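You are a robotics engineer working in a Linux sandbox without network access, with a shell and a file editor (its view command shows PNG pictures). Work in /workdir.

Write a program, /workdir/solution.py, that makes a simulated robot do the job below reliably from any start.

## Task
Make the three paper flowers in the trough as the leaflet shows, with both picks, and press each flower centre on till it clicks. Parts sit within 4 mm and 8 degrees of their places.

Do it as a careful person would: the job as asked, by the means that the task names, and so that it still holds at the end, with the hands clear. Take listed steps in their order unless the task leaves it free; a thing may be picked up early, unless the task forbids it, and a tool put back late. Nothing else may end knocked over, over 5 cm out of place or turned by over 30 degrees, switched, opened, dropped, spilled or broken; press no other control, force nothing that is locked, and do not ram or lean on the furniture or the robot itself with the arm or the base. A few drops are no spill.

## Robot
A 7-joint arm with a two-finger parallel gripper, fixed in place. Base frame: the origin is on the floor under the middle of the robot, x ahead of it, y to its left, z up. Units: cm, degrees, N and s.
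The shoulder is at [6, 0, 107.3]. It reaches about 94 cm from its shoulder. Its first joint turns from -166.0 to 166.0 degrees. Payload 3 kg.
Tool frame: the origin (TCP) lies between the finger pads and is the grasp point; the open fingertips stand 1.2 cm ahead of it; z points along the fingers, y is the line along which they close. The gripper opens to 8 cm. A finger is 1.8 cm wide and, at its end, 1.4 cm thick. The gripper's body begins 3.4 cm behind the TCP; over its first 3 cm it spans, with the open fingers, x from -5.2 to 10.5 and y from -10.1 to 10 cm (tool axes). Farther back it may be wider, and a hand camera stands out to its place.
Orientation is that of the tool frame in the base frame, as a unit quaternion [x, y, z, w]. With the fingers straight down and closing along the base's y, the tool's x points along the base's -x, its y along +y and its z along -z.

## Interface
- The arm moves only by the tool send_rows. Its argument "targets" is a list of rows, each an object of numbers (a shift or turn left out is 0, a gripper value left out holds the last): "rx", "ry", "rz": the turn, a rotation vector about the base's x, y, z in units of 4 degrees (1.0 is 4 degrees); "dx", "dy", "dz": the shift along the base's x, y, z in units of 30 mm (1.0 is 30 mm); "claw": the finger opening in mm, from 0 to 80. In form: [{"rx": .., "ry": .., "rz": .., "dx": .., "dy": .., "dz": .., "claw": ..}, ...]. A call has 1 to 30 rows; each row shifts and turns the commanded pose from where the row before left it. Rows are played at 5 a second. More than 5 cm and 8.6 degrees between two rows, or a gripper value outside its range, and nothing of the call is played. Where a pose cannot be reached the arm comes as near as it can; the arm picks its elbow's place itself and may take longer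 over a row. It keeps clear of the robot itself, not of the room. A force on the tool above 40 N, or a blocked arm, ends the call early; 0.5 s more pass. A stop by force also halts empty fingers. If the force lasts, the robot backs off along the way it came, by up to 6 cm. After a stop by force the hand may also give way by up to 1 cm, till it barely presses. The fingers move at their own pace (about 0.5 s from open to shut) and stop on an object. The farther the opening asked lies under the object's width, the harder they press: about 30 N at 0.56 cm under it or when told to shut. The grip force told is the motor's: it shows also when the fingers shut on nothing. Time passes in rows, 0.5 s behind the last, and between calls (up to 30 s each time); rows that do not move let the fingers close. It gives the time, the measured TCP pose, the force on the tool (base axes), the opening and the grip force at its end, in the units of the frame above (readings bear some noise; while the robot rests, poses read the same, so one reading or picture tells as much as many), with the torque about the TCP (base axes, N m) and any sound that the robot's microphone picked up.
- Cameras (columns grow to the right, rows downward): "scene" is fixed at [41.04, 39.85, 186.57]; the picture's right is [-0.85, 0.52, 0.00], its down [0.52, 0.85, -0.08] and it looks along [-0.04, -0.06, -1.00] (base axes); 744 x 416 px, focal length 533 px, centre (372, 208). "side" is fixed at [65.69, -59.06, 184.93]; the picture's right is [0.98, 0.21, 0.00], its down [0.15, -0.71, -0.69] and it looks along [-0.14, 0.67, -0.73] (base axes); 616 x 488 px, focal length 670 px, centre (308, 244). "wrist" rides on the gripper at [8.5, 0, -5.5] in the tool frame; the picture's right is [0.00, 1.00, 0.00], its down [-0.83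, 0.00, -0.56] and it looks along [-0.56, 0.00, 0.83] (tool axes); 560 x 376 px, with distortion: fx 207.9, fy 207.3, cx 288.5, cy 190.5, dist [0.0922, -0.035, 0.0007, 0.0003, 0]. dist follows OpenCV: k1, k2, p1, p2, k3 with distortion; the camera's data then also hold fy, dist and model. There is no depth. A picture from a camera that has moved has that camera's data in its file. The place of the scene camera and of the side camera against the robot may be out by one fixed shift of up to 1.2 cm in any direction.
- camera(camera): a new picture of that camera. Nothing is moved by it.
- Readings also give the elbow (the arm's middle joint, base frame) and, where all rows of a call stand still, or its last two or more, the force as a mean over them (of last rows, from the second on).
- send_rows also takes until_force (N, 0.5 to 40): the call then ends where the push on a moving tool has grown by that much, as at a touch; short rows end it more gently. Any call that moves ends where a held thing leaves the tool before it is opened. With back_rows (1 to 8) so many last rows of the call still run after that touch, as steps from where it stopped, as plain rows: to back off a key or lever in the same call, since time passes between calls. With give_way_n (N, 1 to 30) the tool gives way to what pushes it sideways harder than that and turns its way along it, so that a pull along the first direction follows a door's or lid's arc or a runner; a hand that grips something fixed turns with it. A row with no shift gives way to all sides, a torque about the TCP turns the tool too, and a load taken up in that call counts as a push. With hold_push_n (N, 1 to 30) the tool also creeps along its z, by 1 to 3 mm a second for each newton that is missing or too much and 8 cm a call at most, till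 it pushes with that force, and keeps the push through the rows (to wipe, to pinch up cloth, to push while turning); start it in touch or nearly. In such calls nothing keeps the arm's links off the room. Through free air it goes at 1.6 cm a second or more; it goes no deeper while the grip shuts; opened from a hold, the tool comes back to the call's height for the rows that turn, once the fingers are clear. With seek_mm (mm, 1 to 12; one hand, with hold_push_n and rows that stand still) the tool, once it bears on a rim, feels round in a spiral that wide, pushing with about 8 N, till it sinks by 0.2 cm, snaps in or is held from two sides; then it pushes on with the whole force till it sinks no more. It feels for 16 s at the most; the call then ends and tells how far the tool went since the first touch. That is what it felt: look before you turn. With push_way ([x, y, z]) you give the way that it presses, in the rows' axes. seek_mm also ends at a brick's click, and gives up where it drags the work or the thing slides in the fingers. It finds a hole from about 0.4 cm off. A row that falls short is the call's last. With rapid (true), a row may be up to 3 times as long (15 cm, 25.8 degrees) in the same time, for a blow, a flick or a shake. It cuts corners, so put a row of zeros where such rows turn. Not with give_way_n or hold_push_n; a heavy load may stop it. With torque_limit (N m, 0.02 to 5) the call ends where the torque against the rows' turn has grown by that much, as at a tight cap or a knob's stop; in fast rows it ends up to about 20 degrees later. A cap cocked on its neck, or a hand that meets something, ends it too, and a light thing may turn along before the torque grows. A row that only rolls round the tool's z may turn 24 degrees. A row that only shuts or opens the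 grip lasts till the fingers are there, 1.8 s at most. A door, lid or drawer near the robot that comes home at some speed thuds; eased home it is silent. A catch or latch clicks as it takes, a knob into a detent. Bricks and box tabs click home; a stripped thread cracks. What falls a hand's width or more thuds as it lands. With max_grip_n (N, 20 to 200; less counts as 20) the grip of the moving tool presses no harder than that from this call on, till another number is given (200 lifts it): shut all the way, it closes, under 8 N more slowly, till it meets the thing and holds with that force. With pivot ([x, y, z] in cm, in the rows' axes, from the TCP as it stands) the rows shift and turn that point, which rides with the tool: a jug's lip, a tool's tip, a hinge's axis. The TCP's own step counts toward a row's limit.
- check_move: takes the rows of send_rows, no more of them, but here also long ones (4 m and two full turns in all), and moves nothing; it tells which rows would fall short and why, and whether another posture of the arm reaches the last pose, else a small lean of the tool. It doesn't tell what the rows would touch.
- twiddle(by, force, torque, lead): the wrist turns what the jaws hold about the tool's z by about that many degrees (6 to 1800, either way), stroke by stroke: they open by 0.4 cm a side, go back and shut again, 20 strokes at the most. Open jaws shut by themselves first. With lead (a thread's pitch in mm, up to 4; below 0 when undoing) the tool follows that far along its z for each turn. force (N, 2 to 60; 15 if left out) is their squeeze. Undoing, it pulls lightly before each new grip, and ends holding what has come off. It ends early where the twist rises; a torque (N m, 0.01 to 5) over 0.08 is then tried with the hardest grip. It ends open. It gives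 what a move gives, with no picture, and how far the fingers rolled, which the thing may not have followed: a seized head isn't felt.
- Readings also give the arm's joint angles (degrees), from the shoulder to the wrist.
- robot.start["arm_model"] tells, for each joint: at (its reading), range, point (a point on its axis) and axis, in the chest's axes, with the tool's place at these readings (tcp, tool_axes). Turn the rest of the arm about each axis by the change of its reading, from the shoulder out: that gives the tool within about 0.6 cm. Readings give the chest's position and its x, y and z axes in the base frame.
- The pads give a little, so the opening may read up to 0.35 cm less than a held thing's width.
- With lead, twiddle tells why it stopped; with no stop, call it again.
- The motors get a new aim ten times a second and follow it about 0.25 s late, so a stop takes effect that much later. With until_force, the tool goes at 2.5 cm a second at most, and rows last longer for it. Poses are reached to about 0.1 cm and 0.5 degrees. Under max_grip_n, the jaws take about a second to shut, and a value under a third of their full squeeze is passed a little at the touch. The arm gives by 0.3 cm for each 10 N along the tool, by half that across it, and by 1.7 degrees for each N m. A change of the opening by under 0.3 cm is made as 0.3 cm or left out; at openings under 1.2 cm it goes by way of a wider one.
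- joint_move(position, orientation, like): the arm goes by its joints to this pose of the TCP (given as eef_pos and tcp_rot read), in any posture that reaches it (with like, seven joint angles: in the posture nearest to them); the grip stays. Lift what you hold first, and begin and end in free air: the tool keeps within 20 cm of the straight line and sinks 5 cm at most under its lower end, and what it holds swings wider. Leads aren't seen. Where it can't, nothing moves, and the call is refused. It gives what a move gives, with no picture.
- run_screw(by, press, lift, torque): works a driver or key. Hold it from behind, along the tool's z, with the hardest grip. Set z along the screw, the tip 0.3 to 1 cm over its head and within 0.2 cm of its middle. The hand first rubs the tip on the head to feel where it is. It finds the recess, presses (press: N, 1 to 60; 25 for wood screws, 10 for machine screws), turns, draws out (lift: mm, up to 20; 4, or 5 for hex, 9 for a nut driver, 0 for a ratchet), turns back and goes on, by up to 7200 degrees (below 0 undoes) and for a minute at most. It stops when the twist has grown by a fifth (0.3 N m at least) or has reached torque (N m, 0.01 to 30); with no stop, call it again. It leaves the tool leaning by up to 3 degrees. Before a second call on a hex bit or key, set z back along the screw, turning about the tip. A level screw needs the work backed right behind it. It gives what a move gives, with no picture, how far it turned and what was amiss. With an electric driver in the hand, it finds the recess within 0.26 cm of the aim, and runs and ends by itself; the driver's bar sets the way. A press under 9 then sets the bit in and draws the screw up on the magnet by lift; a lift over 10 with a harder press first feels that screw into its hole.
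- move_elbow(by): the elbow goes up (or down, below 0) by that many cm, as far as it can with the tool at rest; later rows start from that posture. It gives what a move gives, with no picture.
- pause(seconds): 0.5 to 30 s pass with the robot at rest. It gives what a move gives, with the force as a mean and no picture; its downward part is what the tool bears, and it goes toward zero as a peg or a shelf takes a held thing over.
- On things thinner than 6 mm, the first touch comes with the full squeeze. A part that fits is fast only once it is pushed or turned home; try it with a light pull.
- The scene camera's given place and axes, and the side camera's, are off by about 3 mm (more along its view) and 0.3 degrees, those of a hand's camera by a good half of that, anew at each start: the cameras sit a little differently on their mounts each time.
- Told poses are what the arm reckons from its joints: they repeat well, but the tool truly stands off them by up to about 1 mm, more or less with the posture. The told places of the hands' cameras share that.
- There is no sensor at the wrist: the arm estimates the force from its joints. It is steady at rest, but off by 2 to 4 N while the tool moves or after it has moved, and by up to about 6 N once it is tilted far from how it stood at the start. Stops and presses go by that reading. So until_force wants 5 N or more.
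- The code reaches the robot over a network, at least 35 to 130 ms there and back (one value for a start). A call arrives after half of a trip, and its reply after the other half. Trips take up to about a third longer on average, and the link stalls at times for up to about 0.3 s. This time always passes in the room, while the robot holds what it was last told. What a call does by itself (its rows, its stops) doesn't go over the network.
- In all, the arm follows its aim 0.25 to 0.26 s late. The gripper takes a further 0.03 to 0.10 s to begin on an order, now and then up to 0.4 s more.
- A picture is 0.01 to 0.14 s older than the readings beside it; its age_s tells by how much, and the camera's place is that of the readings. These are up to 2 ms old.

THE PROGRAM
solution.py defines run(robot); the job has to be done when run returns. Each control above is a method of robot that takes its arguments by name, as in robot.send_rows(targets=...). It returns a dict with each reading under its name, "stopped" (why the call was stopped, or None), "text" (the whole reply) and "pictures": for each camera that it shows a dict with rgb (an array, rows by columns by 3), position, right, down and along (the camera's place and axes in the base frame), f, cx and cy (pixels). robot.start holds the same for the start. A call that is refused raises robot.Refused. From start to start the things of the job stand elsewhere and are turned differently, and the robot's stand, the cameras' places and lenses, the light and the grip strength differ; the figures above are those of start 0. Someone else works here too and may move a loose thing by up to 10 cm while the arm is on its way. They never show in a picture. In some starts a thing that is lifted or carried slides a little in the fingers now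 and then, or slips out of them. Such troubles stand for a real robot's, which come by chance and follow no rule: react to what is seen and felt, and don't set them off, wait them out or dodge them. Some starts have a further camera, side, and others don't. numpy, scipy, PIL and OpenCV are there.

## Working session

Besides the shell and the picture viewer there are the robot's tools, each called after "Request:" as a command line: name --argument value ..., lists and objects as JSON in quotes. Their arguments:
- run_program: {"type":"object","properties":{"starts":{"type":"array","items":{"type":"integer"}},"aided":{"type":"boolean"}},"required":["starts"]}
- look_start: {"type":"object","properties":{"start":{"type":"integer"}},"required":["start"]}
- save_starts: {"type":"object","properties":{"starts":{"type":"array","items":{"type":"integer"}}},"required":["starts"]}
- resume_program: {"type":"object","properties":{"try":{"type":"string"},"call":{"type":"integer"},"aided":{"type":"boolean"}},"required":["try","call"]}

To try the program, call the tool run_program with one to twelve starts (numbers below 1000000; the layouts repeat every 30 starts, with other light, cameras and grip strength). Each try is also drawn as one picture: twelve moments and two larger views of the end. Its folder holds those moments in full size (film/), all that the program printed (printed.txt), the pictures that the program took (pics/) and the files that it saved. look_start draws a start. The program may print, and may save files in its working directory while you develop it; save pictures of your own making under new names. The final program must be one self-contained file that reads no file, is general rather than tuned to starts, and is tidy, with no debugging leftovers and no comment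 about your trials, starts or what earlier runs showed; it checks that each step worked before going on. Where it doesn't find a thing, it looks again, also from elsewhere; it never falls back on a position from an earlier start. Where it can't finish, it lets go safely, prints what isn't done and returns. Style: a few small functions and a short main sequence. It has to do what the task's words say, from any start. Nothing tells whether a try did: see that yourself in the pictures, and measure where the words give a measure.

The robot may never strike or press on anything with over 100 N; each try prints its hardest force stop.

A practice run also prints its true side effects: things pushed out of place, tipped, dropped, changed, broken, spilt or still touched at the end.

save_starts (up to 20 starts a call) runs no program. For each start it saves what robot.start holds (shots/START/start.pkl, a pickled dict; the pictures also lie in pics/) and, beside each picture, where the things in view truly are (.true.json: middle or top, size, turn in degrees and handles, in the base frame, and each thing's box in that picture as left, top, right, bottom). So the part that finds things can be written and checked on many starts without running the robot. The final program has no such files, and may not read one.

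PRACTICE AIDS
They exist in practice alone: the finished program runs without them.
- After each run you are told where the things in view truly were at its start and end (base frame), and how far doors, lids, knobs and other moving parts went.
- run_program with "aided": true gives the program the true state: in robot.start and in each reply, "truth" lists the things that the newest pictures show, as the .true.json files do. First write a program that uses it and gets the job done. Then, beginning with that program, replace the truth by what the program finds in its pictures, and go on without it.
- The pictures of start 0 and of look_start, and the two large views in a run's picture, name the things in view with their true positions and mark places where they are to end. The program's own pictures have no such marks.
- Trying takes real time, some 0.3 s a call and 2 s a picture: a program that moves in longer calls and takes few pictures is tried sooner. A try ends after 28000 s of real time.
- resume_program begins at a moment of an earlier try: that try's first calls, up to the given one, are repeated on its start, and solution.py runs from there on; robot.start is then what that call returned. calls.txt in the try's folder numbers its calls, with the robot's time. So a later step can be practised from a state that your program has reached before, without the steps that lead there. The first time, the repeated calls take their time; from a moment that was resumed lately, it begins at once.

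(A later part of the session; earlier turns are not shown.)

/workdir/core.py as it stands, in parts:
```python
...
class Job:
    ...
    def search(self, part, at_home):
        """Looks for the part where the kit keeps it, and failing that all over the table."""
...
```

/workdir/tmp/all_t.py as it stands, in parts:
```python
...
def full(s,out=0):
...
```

```bash
cd /workdir && cat > tmp/pinchplot.py <<'E'
import glob,re,sys,numpy as np,cv2
W=dict(pink=5.54,yellow=5.6,blue=5.42,white=4,orange=4,purple=3.87); P={c:[] for c in W}
for d in sorted(sum([glob.glob('runs/'+a+'*') for a in sys.argv[1:]],[])):
    try: L=open(d+'/log.txt').read().split('\n')
    except: continue
    for i,l in enumerate(L):
        m=re.search(r' rest (\w+) ring',l)
        if m:
            seq=[]
            for x in L[i-1:max(i-60,0):-1]:
                g=re.search(r' n(\d+) .*gap ([\d.]+) ([\d.]+)',x)
                if not g or g.group(1)!='1': break
                seq.append((float(g.group(2)),float(g.group(3))))
            seq=seq[::-1]
            lost=any('not in the hand' in x for x in L[i:i+12]) and not any(x.startswith('DROP') for x in L[i:i+14])
            for k in range(0,len(seq)-1,3): P[m.group(1)].append((seq[k][0]-W[m.group(1)],seq[k][1],seq[k+1][1],k,lost and k==len(seq)-2))
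im=np.full((900,1500,3),255,np.uint8)
for n,(c,pts) in enumerate(P.items()):
    ox,oy=500*(n%3),450*(n//3); X=lambda g:int(ox+330+g*600); Y=lambda f:int(oy+420-min(f,7.5)*52)
    for g in np.arange(-.5,.26,.1): cv2.line(im,(X(g),Y(0)),(X(g),Y(7.5)),(210,)*3); cv2.putText(im,'%.1f'%g,(X(g)-14,Y(0)+20),0,.4,(0,0,0))
    for f in range(8): cv2.line(im,(X(-.5),Y(f)),(X(.25),Y(f)),(210,)*3)
    cv2.putText(im,c,(ox+30,oy+22),0,.7,(0,0,0))
    for g,f,f2,k,lost in pts:
        cv2.circle(im,(X(max(g,-.5)),Y(f)),7 if lost else 3,(0,0,220) if k==0 else (220,0,0),1 if lost else -1)
cv2.imwrite('tmp/v.png',im)
E
python3 tmp/pinchplot.py 03 04
```

```text
(no output)
```

View /workdir/tmp/v.png

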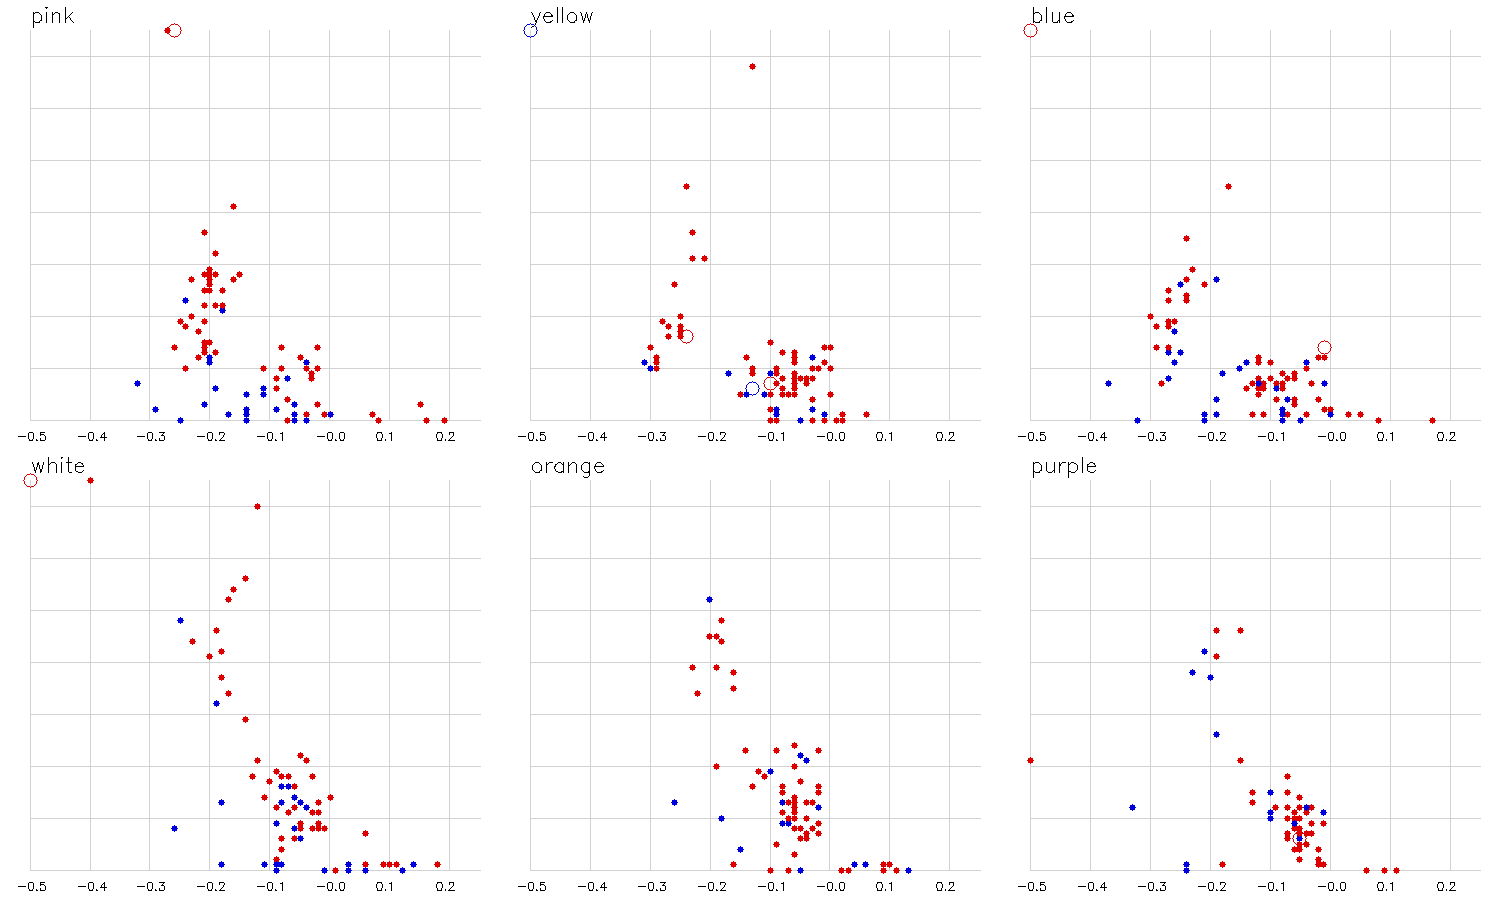

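```bash
cd /workdir && ./build.sh && wc -l src/*.py && cat src/a_geometry.py src/b_things.py
```

```text
1431 solution.py
   64 src/a_geometry.py
  193 src/b_things.py
  264 src/c_vision.py
  120 src/d_arm.py
  725 src/e_job.py
   65 src/z_dev.py
 1431 total
"""Makes the three paper flowers and sets both picks, as the leaflet shows.

Every thing has a small model of convex pieces. Its pose is found by fitting the model's outline to
the wrist camera's pictures: on the table, in the hand and in its place. Units are cm and degrees.
"""
import copy
import itertools

import cv2
import numpy as np
from numpy.linalg import inv, norm
from scipy.spatial.transform import Rotation

TABLE, TRAY_FLOOR, PEG_TOP, OVER_ALL = 75.0, 75.5, 76.3, 90.5
SHOULDER = np.array([6.0, 0.0, 107.3])


class Trouble(Exception):
    """A step did not work out."""


# ---------------------------------------------------------------- poses (4 x 4 matrices)

def shift(x=0.0, y=0.0, z=0.0):
    pose = np.eye(4)
    pose[:3, 3] = x, y, z
    return pose


def turn(x=0.0, y=0.0, z=0.0):
    pose = np.eye(4)
    pose[:3, :3] = Rotation.from_rotvec([x, y, z], degrees=True).as_matrix()
    return pose


def turn_of(pose):
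    return Rotation.from_matrix(pose[:3, :3]).as_rotvec(degrees=True)


def carry(pose, points):
    return np.asarray(points) @ pose[:3, :3].T + pose[:3, 3]


def placed_at(pose, position):
    return shift(*(position - pose[:3, 3])) @ pose


def bearing(vector):
    return np.degrees(np.arctan2(vector[1], vector[0]))


def tilt_of(pose):
    return np.degrees(np.arccos(np.clip(pose[2, 2], -1, 1)))


def level(pose):
    return shift(*pose[:3, 3]) @ turn(z=bearing(pose[:3, 0]))


def hand_at(position, heading, lean=0.0):
    """Fingers down, the camera looking along the heading, the fingers tipped that way by lean."""
    return shift(*position) @ turn(z=heading) @ turn(y=180 - lean)


# ---------------------------------------------------------------- shapes (lists of convex pieces)

def box(xs, ys, zs):
    return np.array([(x, y, z) for x in xs for y in ys for z in zs], float)


def lathe(*profile):
    a = np.linspace(0, 2 * np.pi, 24, endpoint=False)
    return np.vstack([np.c_[r * np.cos(a), r * np.sin(a), np.full(len(a), z)] for r, z in profile])


def spun(piece, count):
    return [carry(turn(z=360 * k / count), piece) for k in range(count)]


def bounds(pieces):
    return np.array([box(*zip(piece.min(0), piece.max(0))) for piece in pieces])


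def pick_shape(*lobes):
    heads = [np.array([(x, y, z) for x, z in lobe for y in (-0.15, 0.15)]) for lobe in lobes]
    return [box((-0.4, 0.4), (-0.15, 0.15), (0, 4))] + [piece for head in heads for piece in spun(head, 2)]


def stem_shape(length):
    return [lathe((0.3, 0), (0.45, 0.15), (0.45, 4)), lathe((0.35, 4), (0.35, length - 2.4)),
            lathe((0.24, length - 2.4), (0.24, length - 0.18), (0.12, length))]


def leaf_shape():
    rib = (0.6, 0.2, 0.33), (1.07, 0.7, 0.46), (1.85, 0.75, 0.68), (2.83, 0, 0.95)
    blade = np.vstack([box((x,), (-y, y), (z - 0.1, z)) for x, y, z in rib])
    return [lathe((0.7, 0), (0.7, 0.9))] + spun(blade, 2)


def ring_shape(petals, radius, height, tip_length, half_width):
    a = np.linspace(-np.pi / 2, np.pi / 2, 11)
    x, y = np.r_[radius - tip_length * (1 - np.cos(a)), 0.5, 0.5], np.r_[half_width * np.sin(a), -0.3, 0.3]
    z = 0.1 + (height - 0.1) * ((np.hypot(x, y) - 0.5) / (radius - 0.5)) ** 1.4
    return [lathe((0.6, 0), (0.6, 0.8))] + spun(np.r_[np.c_[x, y, z], np.c_[x, y, z - 0.06]], petals)


def hand_shape(gap):
    """Both fingers, the hand's body, the camera with its stalk, and the wrist, in the tool frame."""
    y = gap / 2
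    tip = box((-0.92, 0.92), (y, y + 1.4), (-0.7, 1.15))
    link = np.r_[box((-0.92, 0.92), (y + 0.8, y + 1.9), (-0.5,)), box((-1.2, 1.2), (y + 0.8, y + 2.9), (-3.4,))]
    return spun(tip, 2) + spun(link, 2) + [
        box((-2.3, 2.3), (-10.2, 10.2), (-3.4, -5)), box((-3.3, 3.3), (-10.2, 10.2), (-5, -12)),
        box((-5.3, 0), (-4.5, 4.5), (-3.6, -12)), box((7.2, 11.6), (-2.3, 2.3), (-4.6, -9.5)),
        box((0, 11), (-2, 2), (-6.2, -12)), box((-6.5, 6.5), (-6.5, 6.5), (-11, -30))]


TABLE_TOP, FLOOR = box((-300, 300), (-300, 300), (0, TABLE)), box((-12.8, 12.8), (-14.8, 14.8), (0, 0.5))
PEGS = np.array([box((-0.55, 0.55), (-0.55, 0.55), (0.5, 2)) + (x, y, 0) for x in (-8.5, 0, 8.5) for y in (-8.5, 0, 8.5)])

# Hue with its tolerance, and the ranges of saturation and brightness, with the table taken as white.
COLOURS = {
    'red': (0, 9, .4, .8, .35, 1.15), 'teal': (186, 12, .3, .75, .3, 1.15), 'green': (100, 9, .28, .65, .3, 1.1),
    'light green': (84, 9, .3, .65, .5, 1.25), 'dark green': (135, 16, .22, .65, .15, .65),
    'light brown': (22, 7, .3, .62, .35, .9), 'pink': (331, 14, .18, .55, .55, 1.35),
    'yellow': (50, 7, .36, .8, .5, 1.35), 'blue': (211, 8, .3, .65, .5, 1.4), 'white': (230, 999, 0, .06, .8, 1.4),
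    'orange': (28, 7, .5, .85, .5, 1.3), 'purple': (265, 10, .3, .65, .3, 1.15), 'brown': (15, 8, .24, .55, .15, .68),
    'cream': (50, 14, .07, .24, .36, 1.35), 'clay': (18, 6, .27, .62, .55, 1.2), 'soil': (40, 7, .11, .26, .6, 1.1),
    'dark': (0, 999, 0, 1, 0, .5), 'wood': (36, 6, .26, .55, .45, 1.1), 'slate': (223, 18, .11, .28, .4, .95),
    'grey': (0, 999, 0, .07, .38, 1.4), 'print': (0, 999, .24, .8, .4, 1.1)}


# How a lying part may be taken: the places along it, the hand's turns and rolls, the fingertips' depth under its axis.
WHEN_LYING = {'pick': ((5.05,), (0, 180), (0,), 0.22), 'stem': ((5.2, 6.5, 8.2, 1.5), (0, 180), (0, 4, -4), 0.38),
              'centre': ((0.7,), range(0, 360, 30), (0,), 0.6)}


class Thing:
    """Something on the table. Its pose is kept relative to its host, once it sits in or on one."""

    def __init__(self, name, colours, pieces, turns, solid=None, marks=None):
        self.name, self.colours, self.pieces, self.turns, self.marks = name, colours, pieces, turns, marks
        self.solid = bounds(solid or pieces)
        corners = np.vstack(pieces)
        self.middle, self.size = (corners.min(0) + corners.max(0)) / 2, np.ptp(corners, axis=0)
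        self.host = self.local = self.home = self.last_place = None

    @property
    def pose(self):
        return self.host.pose @ self.local if self.host else self.local

    def put(self, pose, host=None):
        self.host, self.local = host, inv(host.pose) @ pose if host else pose
        if pose is not None:
            self.last_place = pose[:3, 3]

    def holds(self, point):
        """Tells whether the point is over it."""
        return (abs(carry(inv(self.pose), point) - self.middle) < self.size / 2)[:2].all()

    def spins(self):
        """The turns about its axis that leave it looking the same (a round thing has turns = 0)."""
        return [turn(z=angle) for angle in np.arange(0, 360, 360 / (self.turns or 24))]


class Part(Thing):
    """A piece of the kit: where it goes (seat, in its base's frame) and how the jaws take it."""

    def __init__(self, kind, colour, pieces, turns, base, seat, depth, grip_height, width, grip_turn=0):
        super().__init__(f'{colour} {kind}', [colour], pieces, turns)
        self.kind, self.base, self.seat, self.depth = kind, base, seat, depth
        self.grip, self.width = shift(z=grip_height) @ turn(z=grip_turn), width
        self.angle, self.offset, self.taken = 0.0, 0.0, False
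        if colour == 'cream':
            self.colours += ['white']

    def rests(self):
        """The ways it can rest on the table: a list of standing poses and, if it can topple, one of lying poses."""
        groups = [[turn(z=angle) for angle in range(0, 360 // (self.turns or 360), 12)]]
        if self.kind in WHEN_LYING:
            groups.append([shift(z=self.size[1] / 2) @ turn(z=angle) @ turn(x=90) for angle in range(0, 360, 12)])
        return [[shift(z=TABLE + 0.25) @ rest for rest in group] for group in groups]

    def grasps(self):
        """Poses of the hand on the part, in groups that hold it alike, each group with a cost."""
        pose = self.pose
        if tilt_of(pose) > 50 and self.kind in WHEN_LYING:
            places, sides, rolls, depth = WHEN_LYING[self.kind]
            for roll, place, side, lean in itertools.product(rolls, places, sides, (-43, -35, 22, 12, 0)):
                corner = carry(pose, (0, 0, place)) - (0, 0, depth - 0.03 * abs(roll))
                hand = hand_at(corner, bearing(pose[:3, 2]) + side, lean) @ turn(roll)
                cost = 0.4 * places.index(place) + abs(roll) / 4 + 6 * (side % 90 > 0)
                yield cost, [hand @ shift(-0.92 * np.sign(lean), 0, -1.15)]
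            return
        leans, offsets = (0, 7, -7, 14, -14, 21, -21, 28, -32), [(0, 0, 0)]
        if self.kind == 'stem':
            leans += (35,)
        if self.kind in ('leaves', 'ring'):
            offsets += [(0, 0, 0.4)] + [(0, y, 0.65) for y in (0, 0.5, -0.5) if self.kind == 'leaves']
        if self.kind == 'centre':
            leans, offsets = leans + (-43,), [(0, y, z) for z in (0, 0.35) for y in (0, 0.35, -0.35)]
        for lean, offset, side in itertools.product(leans, offsets, (90, -90)):
            grip = self.grip @ hand_at(offset, side, lean)
            yield 2 * norm(offset), [pose @ spin @ grip for spin in self.spins()]


def make_trough():
    holes = [lathe((0.44, 4.47)) + (x, 0.6, 0) for x in (-7.5, 0, 7.5)]
    slots = [box((x - 0.47, x + 0.47), (-2.16, -1.84), (4.47,)) for x in (-3.75, 3.75)]
    body = box((-11.62, 11.62), (-3.94, 3.94), (0, 4.83))
    return Thing('trough', ['clay', 'soil'], [body], 1, marks=holes + slots)


def make_tray():
    rims = spun(box((12.8, 13.5), (-15.5, 15.5), (0, 1)), 2) + spun(box((-13.5, 13.5), (14.8, 15.5), (0, 1)), 2)
    return Thing('tray', ['slate'], [box((-13.4, 13.4), (-15.4, 15.4), (0, 1))], 2, solid=rims)


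def make_racks():
    """The two racks, in their tray's frame, and the places where a stem or a pick can stand in them."""
    racks = Thing('racks', ['wood'], [box((-7.5, 11.5), (-10.5, -7.5), (0.5, 2.5)),
                                      box((-4.25, 8.75), (-1.3, 1.3), (0.5, 1.9))], 1)
    racks.places = {'stem': [shift(x, -9, 0.5) for x in (-4.5, 2, 8.5)], 'pick': [shift(x, 0, 0.5) for x in (-1.5, 6)]}
    return racks


def make_leaflet():
    """It is found by its large coloured panel. Its y axis runs up the sheet."""
    panel, sheet = box((0.8, 19), (2.2, 8.4), (0,)), box((-21, 21), (0, 31), (-4, 0))
    return Thing('leaflet', ['print'], [panel], 1, solid=[sheet])


def make_parts(trough):
    """The leaflet's steps, in its order."""
    heart = pick_shape([(0, 3.4), (.45, 3.74), (.99, 4.27), (1.28, 4.94), (1.09, 5.53), (.52, 5.72), (0, 5.22)])
    butterfly = pick_shape([(0, 4), (.91, 4.49), (1.4, 5.17), (1.13, 5.72), (.57, 5.56), (0, 4.9)],
                           [(0, 3.7), (.86, 3.43), (1.19, 3.75), (.91, 4.49), (0, 4.5)])
    parts = [Part('pick', 'red', heart, 2, trough, shift(-3.75, -2, 2.1), 2.5, 5.5, 2.6),
             Part('pick', 'teal', butterfly, 2, trough, shift(3.75, -2, 2.1), 2.5, 5.5, 2.8)]
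    stems = [Part('stem', colour, stem_shape(length), 0, trough, shift(x, 0.6, 2.1), 2.5, length - 2.4, 0.7)
             for colour, x, length in (('light green', -7.5, 8.8), ('dark green', 0, 11.8), ('light brown', 7.5, 10.3))]
    parts += sorted(stems, key=lambda stem: -stem.size[2])
    parts += [Part('leaves', 'green', leaf_shape(), 2, stem, shift(z=4) @ turn(z=20), stem.size[2] - 4, 0.9, 1.4, 90)
              for stem in stems]
    large = ('pink', 6, 5.54, .85, 1.18), ('yellow', 10, 5.6, .81, .69), ('blue', 5, 5.42, .82, 1.31)
    small = ('white', 6, 4, .54, .79), ('orange', 8, 4, .57, .62), ('purple', 5, 3.87, .57, .89)
    for rings, radius, height, depth in (large, 2.8, 1.16, 2.4), (small, 2, 1.05, 1.6):
        for stem, (colour, petals, width, *outline) in zip(stems, rings):
            ring = Part('ring', colour, ring_shape(petals, radius, height, *outline), petals, stem,
                        shift(z=stem.size[2] - depth), depth, 1.3, width)
            ring.grip = shift(x=(radius - width / 2) * (petals % 2)) @ ring.grip
            parts.append(ring)
    dome = [lathe((0.8, 0), (0.8, 1.25), (0.72, 1.41), (0.4, 1.53), (0, 1.6))]
    return parts + [Part('centre', colour, dome, 0, stem, shift(z=stem.size[2] - 0.8), 0.8, 1.5, 1.6)
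                    for stem, colour in zip(stems, ('yellow', 'brown', 'cream'))]
```

```bash
cd /workdir && cat src/c_vision.py
```

```text
# ---------------------------------------------------------------- seeing

MOUNT = shift(8.5, 0, -5.47) @ turn(y=-34) @ turn(z=90)
FLAT = (1, 1, 0.05, 0.1, 0.1, 15)
CLOSE = (5, 3, 2, 1.5)


def sample(image, uv):
    uv = np.float32(uv)
    return cv2.remap(np.float32(image), uv[..., 0], uv[..., 1], cv2.INTER_LINEAR, borderMode=cv2.BORDER_REPLICATE)


def grown(mask, pixels):
    return cv2.dilate(np.uint8(mask), cv2.getStructuringElement(cv2.MORPH_ELLIPSE, (2 * pixels + 1,) * 2)) > 0


def filled(polygons, size):
    mask = np.zeros(size, np.uint8)
    for uv in polygons:
        cv2.fillConvexPoly(mask, np.int32(cv2.convexHull(np.float32(uv)) * 16), 1, shift=4)
    return mask > 0


def white_of(pixels, earlier):
    """The colour of the table, which is the brightest of the greys. It is kept near what earlier pictures gave."""
    usual = np.median(earlier, axis=0) if earlier else np.ones(3)
    greyness = (pixels / usual).min(1) / (pixels / usual).max(1)
    greys = pixels[(greyness > (0.91 if earlier else 0.78)) | (pixels.min(1) > 235)]
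    if len(greys) < 100:
        return usual
    white = np.median(greys[greys[:, 1] >= np.percentile(greys[:, 1], 55)], axis=0) / usual
    return usual * np.clip(white / white[1], 0.97, 1.03) * max(white[1], 0.85) if earlier else white


class View:
    """A wrist picture, straightened and colour-balanced, with the poses of the camera and the tool."""

    def __init__(self, picture, gap, mount_error, whites=()):
        told = shift(*picture['position'])
        told[:3, :3] = np.transpose([picture['right'], picture['down'], picture['along']])
        self.tool = told @ inv(MOUNT)
        self.camera = self.tool @ shift(*mount_error) @ MOUNT
        self.lens = np.array([[picture['f'], 0, picture['cx']], [0, picture['fy'], picture['cy']], [0, 0, 1]])
        self.size = picture['rgb'].shape[:2]
        maps = cv2.initUndistortRectifyMap(self.lens, np.array(picture['dist']), None, self.lens, self.size[::-1], 5)
        rgb = cv2.remap(np.float32(picture['rgb']), *maps, cv2.INTER_CUBIC).clip(1)
        self.hidden = grown(rgb.max(2) <= 1, 3) | grown(self.silhouette(hand_shape(gap)[:5], self.tool), 2)
        self.hidden[[0, -1]] = self.hidden[:, [0, -1]] = True
        self.white = white_of(rgb[~self.hidden], whites)
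        self.rgb = np.float32(rgb / self.white)
        self.hsv = cv2.cvtColor(cv2.GaussianBlur(self.rgb, (0, 0), 0.7), cv2.COLOR_RGB2HSV)
        self.likenesses = {}

    def from_tool(self):
        """The same picture, for measuring in the tool frame. In the hand's shadow white looks grey."""
        view = copy.copy(self)
        view.camera, view.likenesses = inv(self.tool) @ self.camera, {'white': self.likeness(['grey'])}
        return view

    def hiding(self, mask):
        view = copy.copy(self)
        view.hidden = self.hidden | grown(mask, 2)
        return view

    def project(self, points):
        p = carry(inv(self.camera), points)
        return (p[..., :2] / np.maximum(p[..., 2:], 1)) @ self.lens[:2, :2] + self.lens[:2, 2]

    def at_height(self, uv, z):
        ray = self.camera[:3, :3] @ inv(self.lens) @ [*uv, 1]
        return self.camera[:3, 3] + ray * (z - self.camera[2, 3]) / min(ray[2], -0.05)

    def scale(self, point):
        """Pixels for each cm at that point."""
        return self.lens[0, 0] / max(carry(inv(self.camera), point)[2], 4)

    def silhouette(self, pieces, pose):
        return filled([self.project(carry(pose, piece)) for piece in pieces], self.size)

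    def likeness(self, colours):
        """How well each pixel matches one of these colours, from 0 to 1."""
        for colour in set(colours) - set(self.likenesses):
            hue, tolerance, s0, s1, v0, v1 = COLOURS[colour]
            h, s, v = cv2.split(self.hsv)
            off = [((h - hue + 180) % 360 - 180) / tolerance, (s - s.clip(s0, s1)) / (0.012 + 0.16 * s0),
                   (v - v.clip(v0, v1)) / 0.1]
            self.likenesses[colour] = np.exp(-np.square(off).sum(0) / 2)
        return np.max([self.likenesses[colour] for colour in colours], axis=0)


def outline(view, pieces, pose, above):
    """Points along the visible outline, in the base frame, with their outward normals in the picture."""
    points, normals = [], []
    for piece in pieces:
        corners = carry(pose, piece)
        uv = view.project(corners)
        a = cv2.convexHull(np.float32(uv), returnPoints=False)[:, 0]
        b = np.roll(a, -1)
        length = norm(uv[b] - uv[a], axis=1) + 1e-9
        steps = np.interp(np.arange(0, length.sum(), 2), np.r_[0, length.cumsum()], np.arange(len(a) + 1))
        k = steps.astype(int) % len(a)
        points.append(corners[a[k]] + (steps % 1)[:, None] * (corners[b[k]] - corners[a[k]]))
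        normals.append((uv[b] - uv[a])[k, ::-1] * [1, -1] / length[k, None])
    points, normals = np.vstack(points), np.vstack(normals)
    uv = view.project(points)[None]
    covered = sample(view.silhouette(pieces, pose), uv + 2 * normals)[0] + 9 * sample(view.hidden, uv)[0]
    free = (covered < 0.5) & (carry(inv(pose), points)[:, 2] > above)
    return points[free], normals[free]


def find_edges(view, colours, uv, normals, reach):
    """How far along each normal the thing's colour ends, in pixels, and how clear that edge is."""
    t = np.arange(-reach - 2.5, reach + 2.6, 0.5)
    at = uv[:, None] + normals[:, None] * t[:, None]
    aside = 0.8 * normals[:, None, ::-1] * [1, -1]
    rgb = sum(sample(view.rgb, at + k * aside) for k in (-1, 0, 1)) / 3
    step = norm(rgb[:, 4:] - rgb[:, :-4], axis=2)[:, 2:-2]
    like = sample(view.likeness(colours), at)
    worth = (step * like[:, :-8] * (1 - 0.7 * like[:, 8:]))[:, 1:-1] * (1 - 0.5 * (t[5:-5] / reach) ** 2)
    worth *= (step[:, 1:-1] >= step[:, :-2]) & (step[:, 1:-1] >= step[:, 2:])
    i, k = np.arange(len(uv)), worth.argmax(1)
    a, b, c = step[i, k], step[i, k + 1], step[i, k + 2]
    return t[5:-5][k] + np.clip((c - a) / (8 * b - 4 * a - 4 * c + 1e-9), -0.5, 0.5), np.minimum(worth[i, k] / 0.05, 1)


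def fit(thing, pose, views, spread, frame=None, above=-9, reaches=(8, 5, 3, 2, 1.5)):
    """Moves the pose till its outline lies on the edges seen; gives it and the share of the outline that does.

    spread is how far the pose may be off along and about the axes of frame. What lies lower on the thing
    than above is not used. A seventh unknown takes up how much blur widens the outline.
    """
    frame = shift(*pose[:3, 3]) if frame is None else frame
    stiffness = np.diag(1 / np.r_[spread[:3], np.radians(spread[3:]), 0.25] ** 2)
    layers = [(thing.pieces, thing.colours)] + ([(thing.marks, ['dark'])] if thing.marks else [])
    change, moved = np.zeros(7), pose
    for reach in reaches:
        slopes, misses, clear = [np.zeros((0, 7))], [[]], [[]]
        for view, (pieces, colours) in itertools.product(views, layers):
            points, normals = outline(view, pieces, moved, above)
            if len(points):
                miss, clearness = find_edges(view, colours, view.project(points), normals, reach)
                p = carry(inv(view.camera), points)
                pull = np.c_[normals, -(normals * p[:, :2]).sum(1) / p[:, 2]] * view.lens[0, 0] / p[:, 2:]
                pull = pull @ view.camera[:3, :3].T @ frame[:3, :3]
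                slopes.append(np.c_[pull, np.cross(carry(inv(frame), points) - change[:3], pull), np.ones(len(p))])
                misses.append(miss - change[6])
                clear.append(clearness)
        slopes, misses, clear = map(np.concatenate, (slopes, misses, clear))
        step = np.zeros(7)
        for softness in reach, reach / 2, reach / 3:
            weighted = slopes.T * clear / (1 + ((misses - slopes @ step) / softness) ** 2) ** 2
            step = np.linalg.solve(weighted @ slopes + stiffness, weighted @ misses - stiffness @ change)
        change += step
        moved = frame @ shift(*change[:3]) @ turn(*np.degrees(change[3:6])) @ inv(frame) @ pose
    return moved, np.sum(clear * (abs(misses - slopes @ step) < 1)) / max(len(clear), 10)


def best_fit(thing, poses, views, spread, enough=0.8, favour=0.0, **options):
    """The fit from the first of these poses, unless that is not good enough and another is better by favour."""
    first = fit(thing, poses[0], views, spread, **options)
    others = [fit(thing, pose, views, spread, **options) for pose in poses[1:] if first[1] < enough]
    return max([first] + [other for other in others if other[1] > first[1] + favour], key=lambda result: result[1])


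def fit_resting(thing, pose, views, spread, reaches=(8, 5, 3, 2), **options):
    """A fit for a thing whose height is known about as well as pictures tell it: each of the two counts half."""
    known = fit(thing, pose, views, (*spread[:2], 0.002, *spread[3:]), reaches=reaches, **options)[0]
    free, share = fit(thing, known, views, spread, reaches=(2, 1.5, 1.5), **options)
    return placed_at(free, (known + free)[:3, 3] / 2), share


def seen_share(view, thing, pose, above=-9):
    return fit(thing, pose, [view], (0.05,) * 6, above=above, reaches=(2, 1.5))[1]


def slide(view, thing, pose, radius, ignore=False):
    """Shifts the pose sideways to where its silhouette best covers the thing's colour; gives a score too."""
    middle = carry(pose, thing.middle)
    polygons = [view.project(carry(pose, piece)) for piece in thing.pieces]
    band, reach = int(np.clip(0.6 * view.scale(middle), 3, 8)), int(radius * view.scale(middle)) + 1
    corner = np.floor(np.vstack(polygons).min(0)) - band - 1
    size = np.int32(np.vstack(polygons).max(0) - corner) + band + 2
    if size.max() > 900:
        return 0.0, pose
    inside = filled([uv - corner for uv in polygons], size[::-1])
    around = grown(inside, band) & ~grown(inside, 1)
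    like = np.float32(np.where(view.hidden | ignore, 0.2, view.likeness(thing.colours)))
    window = cv2.warpAffine(like, np.c_[np.eye(2), reach - corner], size + 2 * reach, borderValue=0.2)
    scores = cv2.matchTemplate(window, np.float32(inside / max(inside.sum(), 1) - around / around.sum()), cv2.TM_CCORR)
    _, score, _, best = cv2.minMaxLoc(scores)
    return score, shift(*(view.at_height(view.project(middle) + best - reach, middle[2]) - middle)) @ pose


def merit(view, thing, pose, share, ignore=False):
    """How well the thing matches at this pose, by its edges, its colour and its dark marks: 0 to 1."""
    score = share * slide(view, thing, pose, 0, ignore)[0]
    if thing.marks:
        spots = view.project(carry(pose, [mark.mean(0) for mark in thing.marks]))
        score *= np.clip(1.4 - 1.2 * sample(view.hsv[..., 2], spots[None]).mean(), 0.1, 1)
    return score


def find(view, thing, rests, near, radius, spread, ignore=False):
    """The best match within radius of near, for the thing resting in one of these ways: (merit, pose)."""
    height = np.mean([carry(rest, thing.middle)[2] for rest in rests])
    blur = max(np.sort(thing.size)[1] * view.scale([*near[:2], height]) / 3, 1.5)
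    like = np.float32(view.likeness(thing.colours) * ~(view.hidden | ignore))
    blobs = cv2.GaussianBlur(like, (0, 0), blur) - 0.7 * cv2.GaussianBlur(like, (0, 0), 2.5 * blur)
    peaks = np.argwhere((blobs == cv2.dilate(blobs, np.ones((int(3 * blur),) * 2))) & (blobs > 0.03))
    spots = [view.at_height((u, v), height) for v, u in sorted(peaks, key=lambda peak: -blobs[tuple(peak)])]
    matches = []
    for spot in [spot for spot in spots if norm(spot[:2] - near[:2]) < radius][:8]:
        for reach in thing.size.max() / 2, thing.size.max() / 5:
            poses = [shift(*(spot - carry(rest, thing.middle))[:2]) @ rest for rest in rests]
            tries = sorted((slide(view, thing, pose, reach, ignore) for pose in poses), key=lambda t: -t[0])
            spot = carry(tries[0][1], thing.middle)
        matches += tries[:2]
    results = [(0.0, None)]
    for _, pose in sorted(matches, key=lambda match: -match[0])[:6]:
        pose, share = fit(thing, pose, [view], spread)
        results.append((merit(view, thing, pose, share, ignore), pose))
    return max(results, key=lambda result: result[0])


def locate(part, views, near, radius):
    """The best match for a part that may stand or lie at any height, from two pictures: (merit, pose)."""
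    tilt, results = 1 if part.kind == 'centre' else 10, [(0.0, None)]
    for view, rests, colours in itertools.product(views, part.rests(), {(part.colours[0],), tuple(part.colours)}):
        thing = Thing(part.name, colours, part.pieces, part.turns)
        pose = find(view, thing, rests, near, radius, FLAT)[1]
        if pose is not None:
            middle = carry(pose, part.middle)
            poses = [shift(*(view.at_height(view.project(middle), middle[2] + z) - middle)) @ pose
                     for z in np.arange(0, 5, 0.8)]
            pose, share = best_fit(part, poses, views, (1, 1, 1, tilt, tilt, 15), frame=shift(*middle))
            if carry(pose, np.vstack(part.pieces))[:, 2].min() > TABLE - 0.6:
                results.append((np.mean([merit(other, thing, pose, share) for other in views]), pose))
    return max(results, key=lambda result: result[0])


def find_trays(view):
    """The poses of the trays, each begun from the rectangle round a large slate-coloured patch."""
    mask = cv2.morphologyEx(np.uint8((view.likeness(['slate']) > 0.4) & ~view.hidden), cv2.MORPH_OPEN, np.ones((3, 3)))
    borders = cv2.findContours(mask, cv2.RETR_EXTERNAL, cv2.CHAIN_APPROX_SIMPLE)[0]
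    boxes = [cv2.minAreaRect(np.float32([view.at_height(uv, TABLE + 0.9)[:2] for uv in border[:, 0]]))
             for border in borders if cv2.contourArea(border) > 900]
    tray, poses = make_tray(), []
    for middle, _, angle in [rectangle for rectangle in boxes if 18 < min(rectangle[1]) and max(rectangle[1]) < 36]:
        starts = [shift(*middle, TABLE) @ turn(z=angle + spin) @ shift(x, y)
                  for x, y in ((0, 0), (0, 2), (0, -2), (2, 0), (-2, 0)) for spin in (0, 90)]
        pose, share = best_fit(tray, starts, [view], FLAT)
        note('tray', share, pose)
        poses += [level(pose)] * int(share > 0.55)
    return poses


def mount_error(view, gap):
    """How far the camera sits off its told place, from where it sees the dark fingertips."""
    tips = Thing('fingertips', ['dark'], spun(box((-0.96, 0.96), (gap / 2, gap / 2 + 0.88), (-0.46, 0.9)), 2), 2)
    view.hidden = view.silhouette([box((-0.9, 0.9), (-gap / 2 - 0.1, gap / 2 + 0.1), (-0.4, 0.85))], view.tool)
    pose, share = fit(tips, view.tool, [view], (0.3,) * 3 + (0.01,) * 3, view.tool, reaches=(10, 7, 5, 3, 2, 1.5))
    return -(inv(view.tool) @ pose)[:3, 3], share
```

```bash
cd /workdir && cat src/d_arm.py; cat src/z_dev.py; cat build.sh exp.sh from.sh lg.sh ed.py
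```

```text
# ---------------------------------------------------------------- moving

def raised(pose, height):
    return shift(z=height) @ pose


def heading_of(pose):
    """Where the hand's camera looks, unwrapped into the range that the wrist can turn through."""
    away = bearing(pose[:3, 3] - SHOULDER)
    return away + (bearing(pose[:3, 1]) - 90 - away + 140) % 360 - 140


def path(start, end, step=3.0):
    """Poses that ease from start to end, turning the way that the wrist allows."""
    swing, way = heading_of(end) - heading_of(start), end[:3, 3] - start[:3, 3]
    rest = turn_of(end @ inv(turn(z=swing) @ start))
    count = int(max(norm(way) / step, (abs(swing) + norm(rest)) / 5)) + 1
    return [placed_at(turn(*(t * rest)) @ turn(z=t * swing) @ start, start[:3, 3] + t * way)
            for t in (1 - np.cos(np.linspace(0, np.pi, count + 1)[1:])) / 2]


def strain(pose):
    """How awkward the arm finds a pose, by its stretch, its wrist's twist and the lean. Under 1.3 is easy."""
    away, along = pose[:3, 3] - SHOULDER, pose[:3, 2]
    outward = away * [1, 1, 0] - along * (away[:2] @ along[:2])
    stretch = norm(away - 20.7 * along - 8.8 * outward / norm(outward))
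    lean = 180 - tilt_of(pose)
    twist = abs(heading_of(pose) - bearing(away) - 40) + min(lean, 25)
    return twist / 200 + 0.06 * max(twist - 110, 0) + max(stretch - 68, 0) ** 2 + 0.04 * lean


def clearance(boxes, others):
    """The least gap between two sets of boxes, each given by its eight corners (below 0 where they overlap)."""
    def gaps(first, second):
        axes = first[:, [4, 2, 1]] - first[:, :1]
        axes /= norm(axes, axis=2, keepdims=True)
        own, other = np.einsum('iak,ick->iac', axes, first), np.einsum('iak,jck->ijac', axes, second)
        return np.maximum(other.min(3) - own.max(2)[:, None], own.min(2)[:, None] - other.max(3)).max(2)
    return np.maximum(gaps(boxes, others), gaps(others, boxes).T).min()


class Arm:
    """Moves the robot. aim is the pose last commanded, pose the one measured."""

    def __init__(self, robot):
        self.robot, self.mount_error, self.whites, self.clicked = robot, np.zeros(3), [], False
        self.take(robot.start, True)

    def take(self, reply, stopped):
        self.reply, self.gap = reply, reply['finger_gap']
        self.pose = shift(*reply['eef_pos'])
        self.pose[:3, :3] = Rotation.from_quat(reply['tcp_rot']).as_matrix()
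        if stopped:
            self.aim = self.pose

    def rows_to(self, poses):
        """Rows through these poses, rounded as the robot rounds them, and the pose at which they end."""
        rows, aim = [], self.aim
        for pose in poses:
            step, swing = (pose - aim)[:3, 3].round(2), turn_of(pose @ inv(aim)).round(1)
            rows.append(dict(zip(('dx', 'dy', 'dz', 'rx', 'ry', 'rz'), np.r_[step / 3, swing / 4].tolist())))
            aim = placed_at(turn(*swing) @ aim, aim[:3, 3] + step)
        return rows, aim

    def reaches(self, pose):
        """Tells whether the arm can come down to this pose from above. The robot is asked where in doubt."""
        over = raised(pose, max(OVER_ALL + 4 - pose[2, 3], 0))
        if max(strain(pose), strain(over)) < 1.3:
            return True
        poses = path(self.aim, over)
        rows = self.rows_to(poses[::len(poses) // 20 + 1] + [over, pose, raised(pose, -0.5)])[0]
        return 'would fall short' not in self.robot.check_move(targets=rows)

    def play(self, poses, gap=None, **options):
        """Sends rows through these poses; tells whether all were played."""
        for first in range(0, len(poses), 30):
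            rows, self.aim = self.rows_to(poses[first:first + 30])
            if gap is not None:
                rows[0]['claw'] = float(np.clip(10 * gap, 0, 80))
            reply = self.robot.send_rows(targets=rows, **options)
            self.take(reply, reply['stopped'])
            self.clicked |= 'snap' in reply['text'] or 'click' in reply['text']
            note('rows', self, len(rows), gap, options)
            if reply['stopped']:
                return False
        return True

    def go(self, pose, gap=None, step=3.0, **options):
        """Moves through free air."""
        for _ in range(4):
            played = self.play(path(self.aim, pose, step), gap, **options)
            if played and norm((self.pose - pose)[:3, 3]) < 0.6:
                return
            if not played and 'left the tool' not in self.reply['stopped']:
                raise Trouble('the hand met something')
            self.aim = self.pose
        raise Trouble('a pose is out of reach')

    def settle(self, pose):
        """Spirals in on a nearby pose, which frees the joints' friction and lands closer than a straight move."""
        spiral = [shift(*(0.025 * k * np.array([np.cos(2.1 * k), np.sin(2.1 * k)]))) @ pose for k in range(8, -1, -1)]
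        for _ in range(3):
            if self.play(path(self.aim, pose)[:-1] + spiral) and norm((self.pose - pose)[:3, 3]) < 0.1:
                break
            self.aim = self.pose

    def jaws(self, gap, force=20):
        self.play([self.aim], gap, max_grip_n=force)

    def swing_to(self, pose):
        away = bearing(pose[:3, 3] - SHOULDER)
        self.take(self.robot.joint_move(position=pose[:3, 3].tolist(), like=[away, -30, 0, 140, 0, 65, away],
                                        orientation=Rotation.from_matrix(pose[:3, :3]).as_quat().tolist()), True)

    def look(self):
        view = View(self.robot.camera(camera='wrist')['pictures']['wrist'], self.gap, self.mount_error, self.whites)
        self.whites.append(view.white)
        return view




# ---- development only
import time, pickle
np.set_printoptions(suppress=True, linewidth=200, precision=2)
LOG = open('log.txt', 'w'); STATE = dict(n=0, calls=0, pics=0, job=None, truth=[])
def say(*a): print(*a, file=LOG, flush=True)
def brief(p): return 'None' if p is None else f'{p[:3, 3]} yaw {bearing(p[:3, 0]):.1f} tilt {tilt_of(p):.1f}'
def picture(name, view, items, crop=True):
    im = cv2.resize(np.uint8((view.rgb * 200).clip(0, 255))[..., ::-1], None, fx=2, fy=2, interpolation=cv2.INTER_CUBIC).copy()
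    for thing, pose in items:
        if pose is None: continue
        for pcs in [thing.pieces] + ([thing.marks] if thing.marks else []):
            for u in view.project(outline(view, pcs, pose, -9)[0]) * 2 + .5: cv2.circle(im, (int(round(u[0])), int(round(u[1]))), 0, (0, 0, 255), -1)
    cv2.imwrite(f"d{STATE['pics']:03d}_{name}.jpg", im, [cv2.IMWRITE_JPEG_QUALITY, 88])
def truth_of(thing, pose):
    key = {'ring': 'petal', 'leaves': 'leaf', 'racks': 'zz'}.get(thing.name.split()[-1], thing.name.split()[-1])
    if pose is None: return ''
    mid = carry(pose, thing.middle)
    c = [t for t in STATE['truth'] if key in t['name']]
    if not c: return ''
    t = min(c, key=lambda t: norm(np.array(t['centre']) - mid))
    if norm(np.array(t['centre']) - mid) > 3: return ''
    k = 360 / thing.turns if thing.turns else 1e-6
    return f"| err {mid - t['centre']} yaw {(bearing(pose[:3, 0]) - t['yaw'] + k / 2) % k - k / 2:.1f} true tilt {t['tilt']}"
def note(what, *a):
    if what == 'rows':
        arm, n, gap, opt = a; r = arm.reply
        extra = [l[:110] for l in r['text'].split('\n') if not l.startswith(('clock', 'eef', 'tcp', 'contact', 'torque', 'finger_gap', 'gripper_f', 'joint', 'elbow', 'chest', 'mean'))]
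        say(f"    #{STATE['calls']} t{r['clock']:.0f} n{n} {arm.pose[:3, 3]} h{heading_of(arm.pose):.0f} e{(arm.pose - arm.aim)[:3, 3]} F{r['contact_force']} gap {r['finger_gap']} {r['gripper_force']}", *extra)
    elif what == 'look': pass
    elif what == 'tray':
        if a[0] < .7: say('tray', f'{a[0]:.2f}', brief(a[1]))
    elif what == 'plan': say(f"#{STATE['calls']} PLAN", a[0].name, f'{a[1][0]:.2f}', None if a[1][1] is None else f'heading {heading_of(a[1][1]):.0f} lean {180 - tilt_of(a[1][1]):.0f}')
    elif what == 'table':
        j, v = a; T = [j.trough, j.rack_tray, j.peg_tray]
        picture('table', v, [(t, t.pose) for t in T]); say('table', *[brief(t.pose) for t in T], j.arm.mount_error)
    elif what in ('trough', 'racks', 'leaflet'):
        j, v, s, p = a; t = getattr(j, what); say(f" p{STATE['pics']}", what, f'{s:.2f}', brief(p), truth_of(t, p))
        if what != 'racks' or s < .6: picture(what, v, [(t, p)])
    elif what in ('found', 'close', 'base', 'stem', 'check'):
        t, v, s, p = a; say(f" p{STATE['pics']}", what, t.name, f'{s:.2f}', brief(p), truth_of(t, p))
        j = STATE['job']
        if what in ('base', 'stem'): picture('place', v.hiding(v.hidden & False), [(t, p)] + ([(j.trough, j.trough.pose)] if what == 'stem' else []) + [(j.held, v.tool @ j.hold)] * (j.held is not None))
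        elif what != 'found' or t.kind == 'centre': picture(what + '_' + t.name.replace(' ', '_'), v, [(t, p)])
    elif what == 'rest': say(f" p{STATE['pics']}", 'rest', a[0].name, f'{a[1]:.2f}', a[2][:3, 3], 'change', (a[2] - a[3])[:3, 3], truth_of(a[0], STATE['job'].arm.pose @ a[2]))
    elif what == 'held':
        t, v, s, h, old = a; say(f" p{STATE['pics']}", 'held', t.name, f'{s:.2f}', h[:3, 3], 'change', (h - old)[:3, 3], turn_of(h @ inv(old)), truth_of(t, v.tool @ h))
        picture('held', v, [(t, v.tool @ h)])
    else: say(what, *a)
class Spy:
    def __init__(s, robot): s.r, s.start, s.Refused = robot, robot.start, robot.Refused
    def __getattr__(s, name):
        def call(**k):
            r = getattr(s.r, name)(**k); STATE['calls'] += 1; STATE['pics'] += name == 'camera'
            if r.get('truth'): STATE['truth'] = r['truth']
            return r
        return call
real_run, real_init = run, Job.__init__
def init(s, robot): real_init(s, robot); STATE['job'] = s
Job.__init__ = init
def run(robot):
    t = time.process_time()
    real_run(Spy(robot))
    print('calls', STATE['calls'], 'pics', STATE['pics'], 'cpu', round(time.process_time() - t), 'done', len(STATE['job'].done))
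#!/bin/bash
cd /workdir
cat src/a_geometry.py src/b_things.py src/c_vision.py src/d_arm.py src/e_job.py > core.py
if [ "$1" = final ]; then grep -v '^ *note(' core.py > solution.py; else cat core.py src/z_dev.py > solution.py; fi
printf '\n\ndef note(*a): pass\n' >> core.py
python3 -m py_compile solution.py && wc -l solution.py
#!/bin/bash
# usage: exp.sh file : core + dev logging + experiment's own run()
cd /workdir; ./build.sh >/dev/null; cat $1 >> solution.py; python3 -m py_compile solution.py
#!/bin/bash
# usage: from.sh DONE UNTIL
cd /workdir; ./exp.sh tmp/e_from.py; echo "DONE, UNTIL, FLIP = $1, $2, 0" >> solution.py
#!/bin/bash
# usage: lg.sh rundir [pattern]  : non-motion lines, plus motion lines that carry a message
grep -vE '^    #.*gap [0-9.]+ [0-9.]+$' runs/$1/log.txt | grep -E "${2:-.}" | cut -c1-${3:-170}
def sub(f, a, b, n=1):
    f = f if '/' in f else {'a': 'src/a_geometry.py', 'b': 'src/b_things.py', 'c': 'src/c_vision.py', 'd': 'src/d_arm.py', 'e': 'src/e_job.py', 'z': 'src/z_dev.py'}[f]
    s = open(f).read(); assert s.count(a) >= 1, (f, a); open(f, 'w').write(s.replace(a, b) if n == 0 else s.replace(a, b, n))
def between(f, a, b, new):
    f = f if '/' in f else {'a': 'src/a_geometry.py', 'b': 'src/b_things.py', 'c': 'src/c_vision.py', 'd': 'src/d_arm.py', 'e': 'src/e_job.py', 'z': 'src/z_dev.py'}[f]
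    s = open(f).read(); i = s.index(a); j = s.index(b, i + 1) if b else len(s); open(f, 'w').write(s[:i] + new + s[j:])
```

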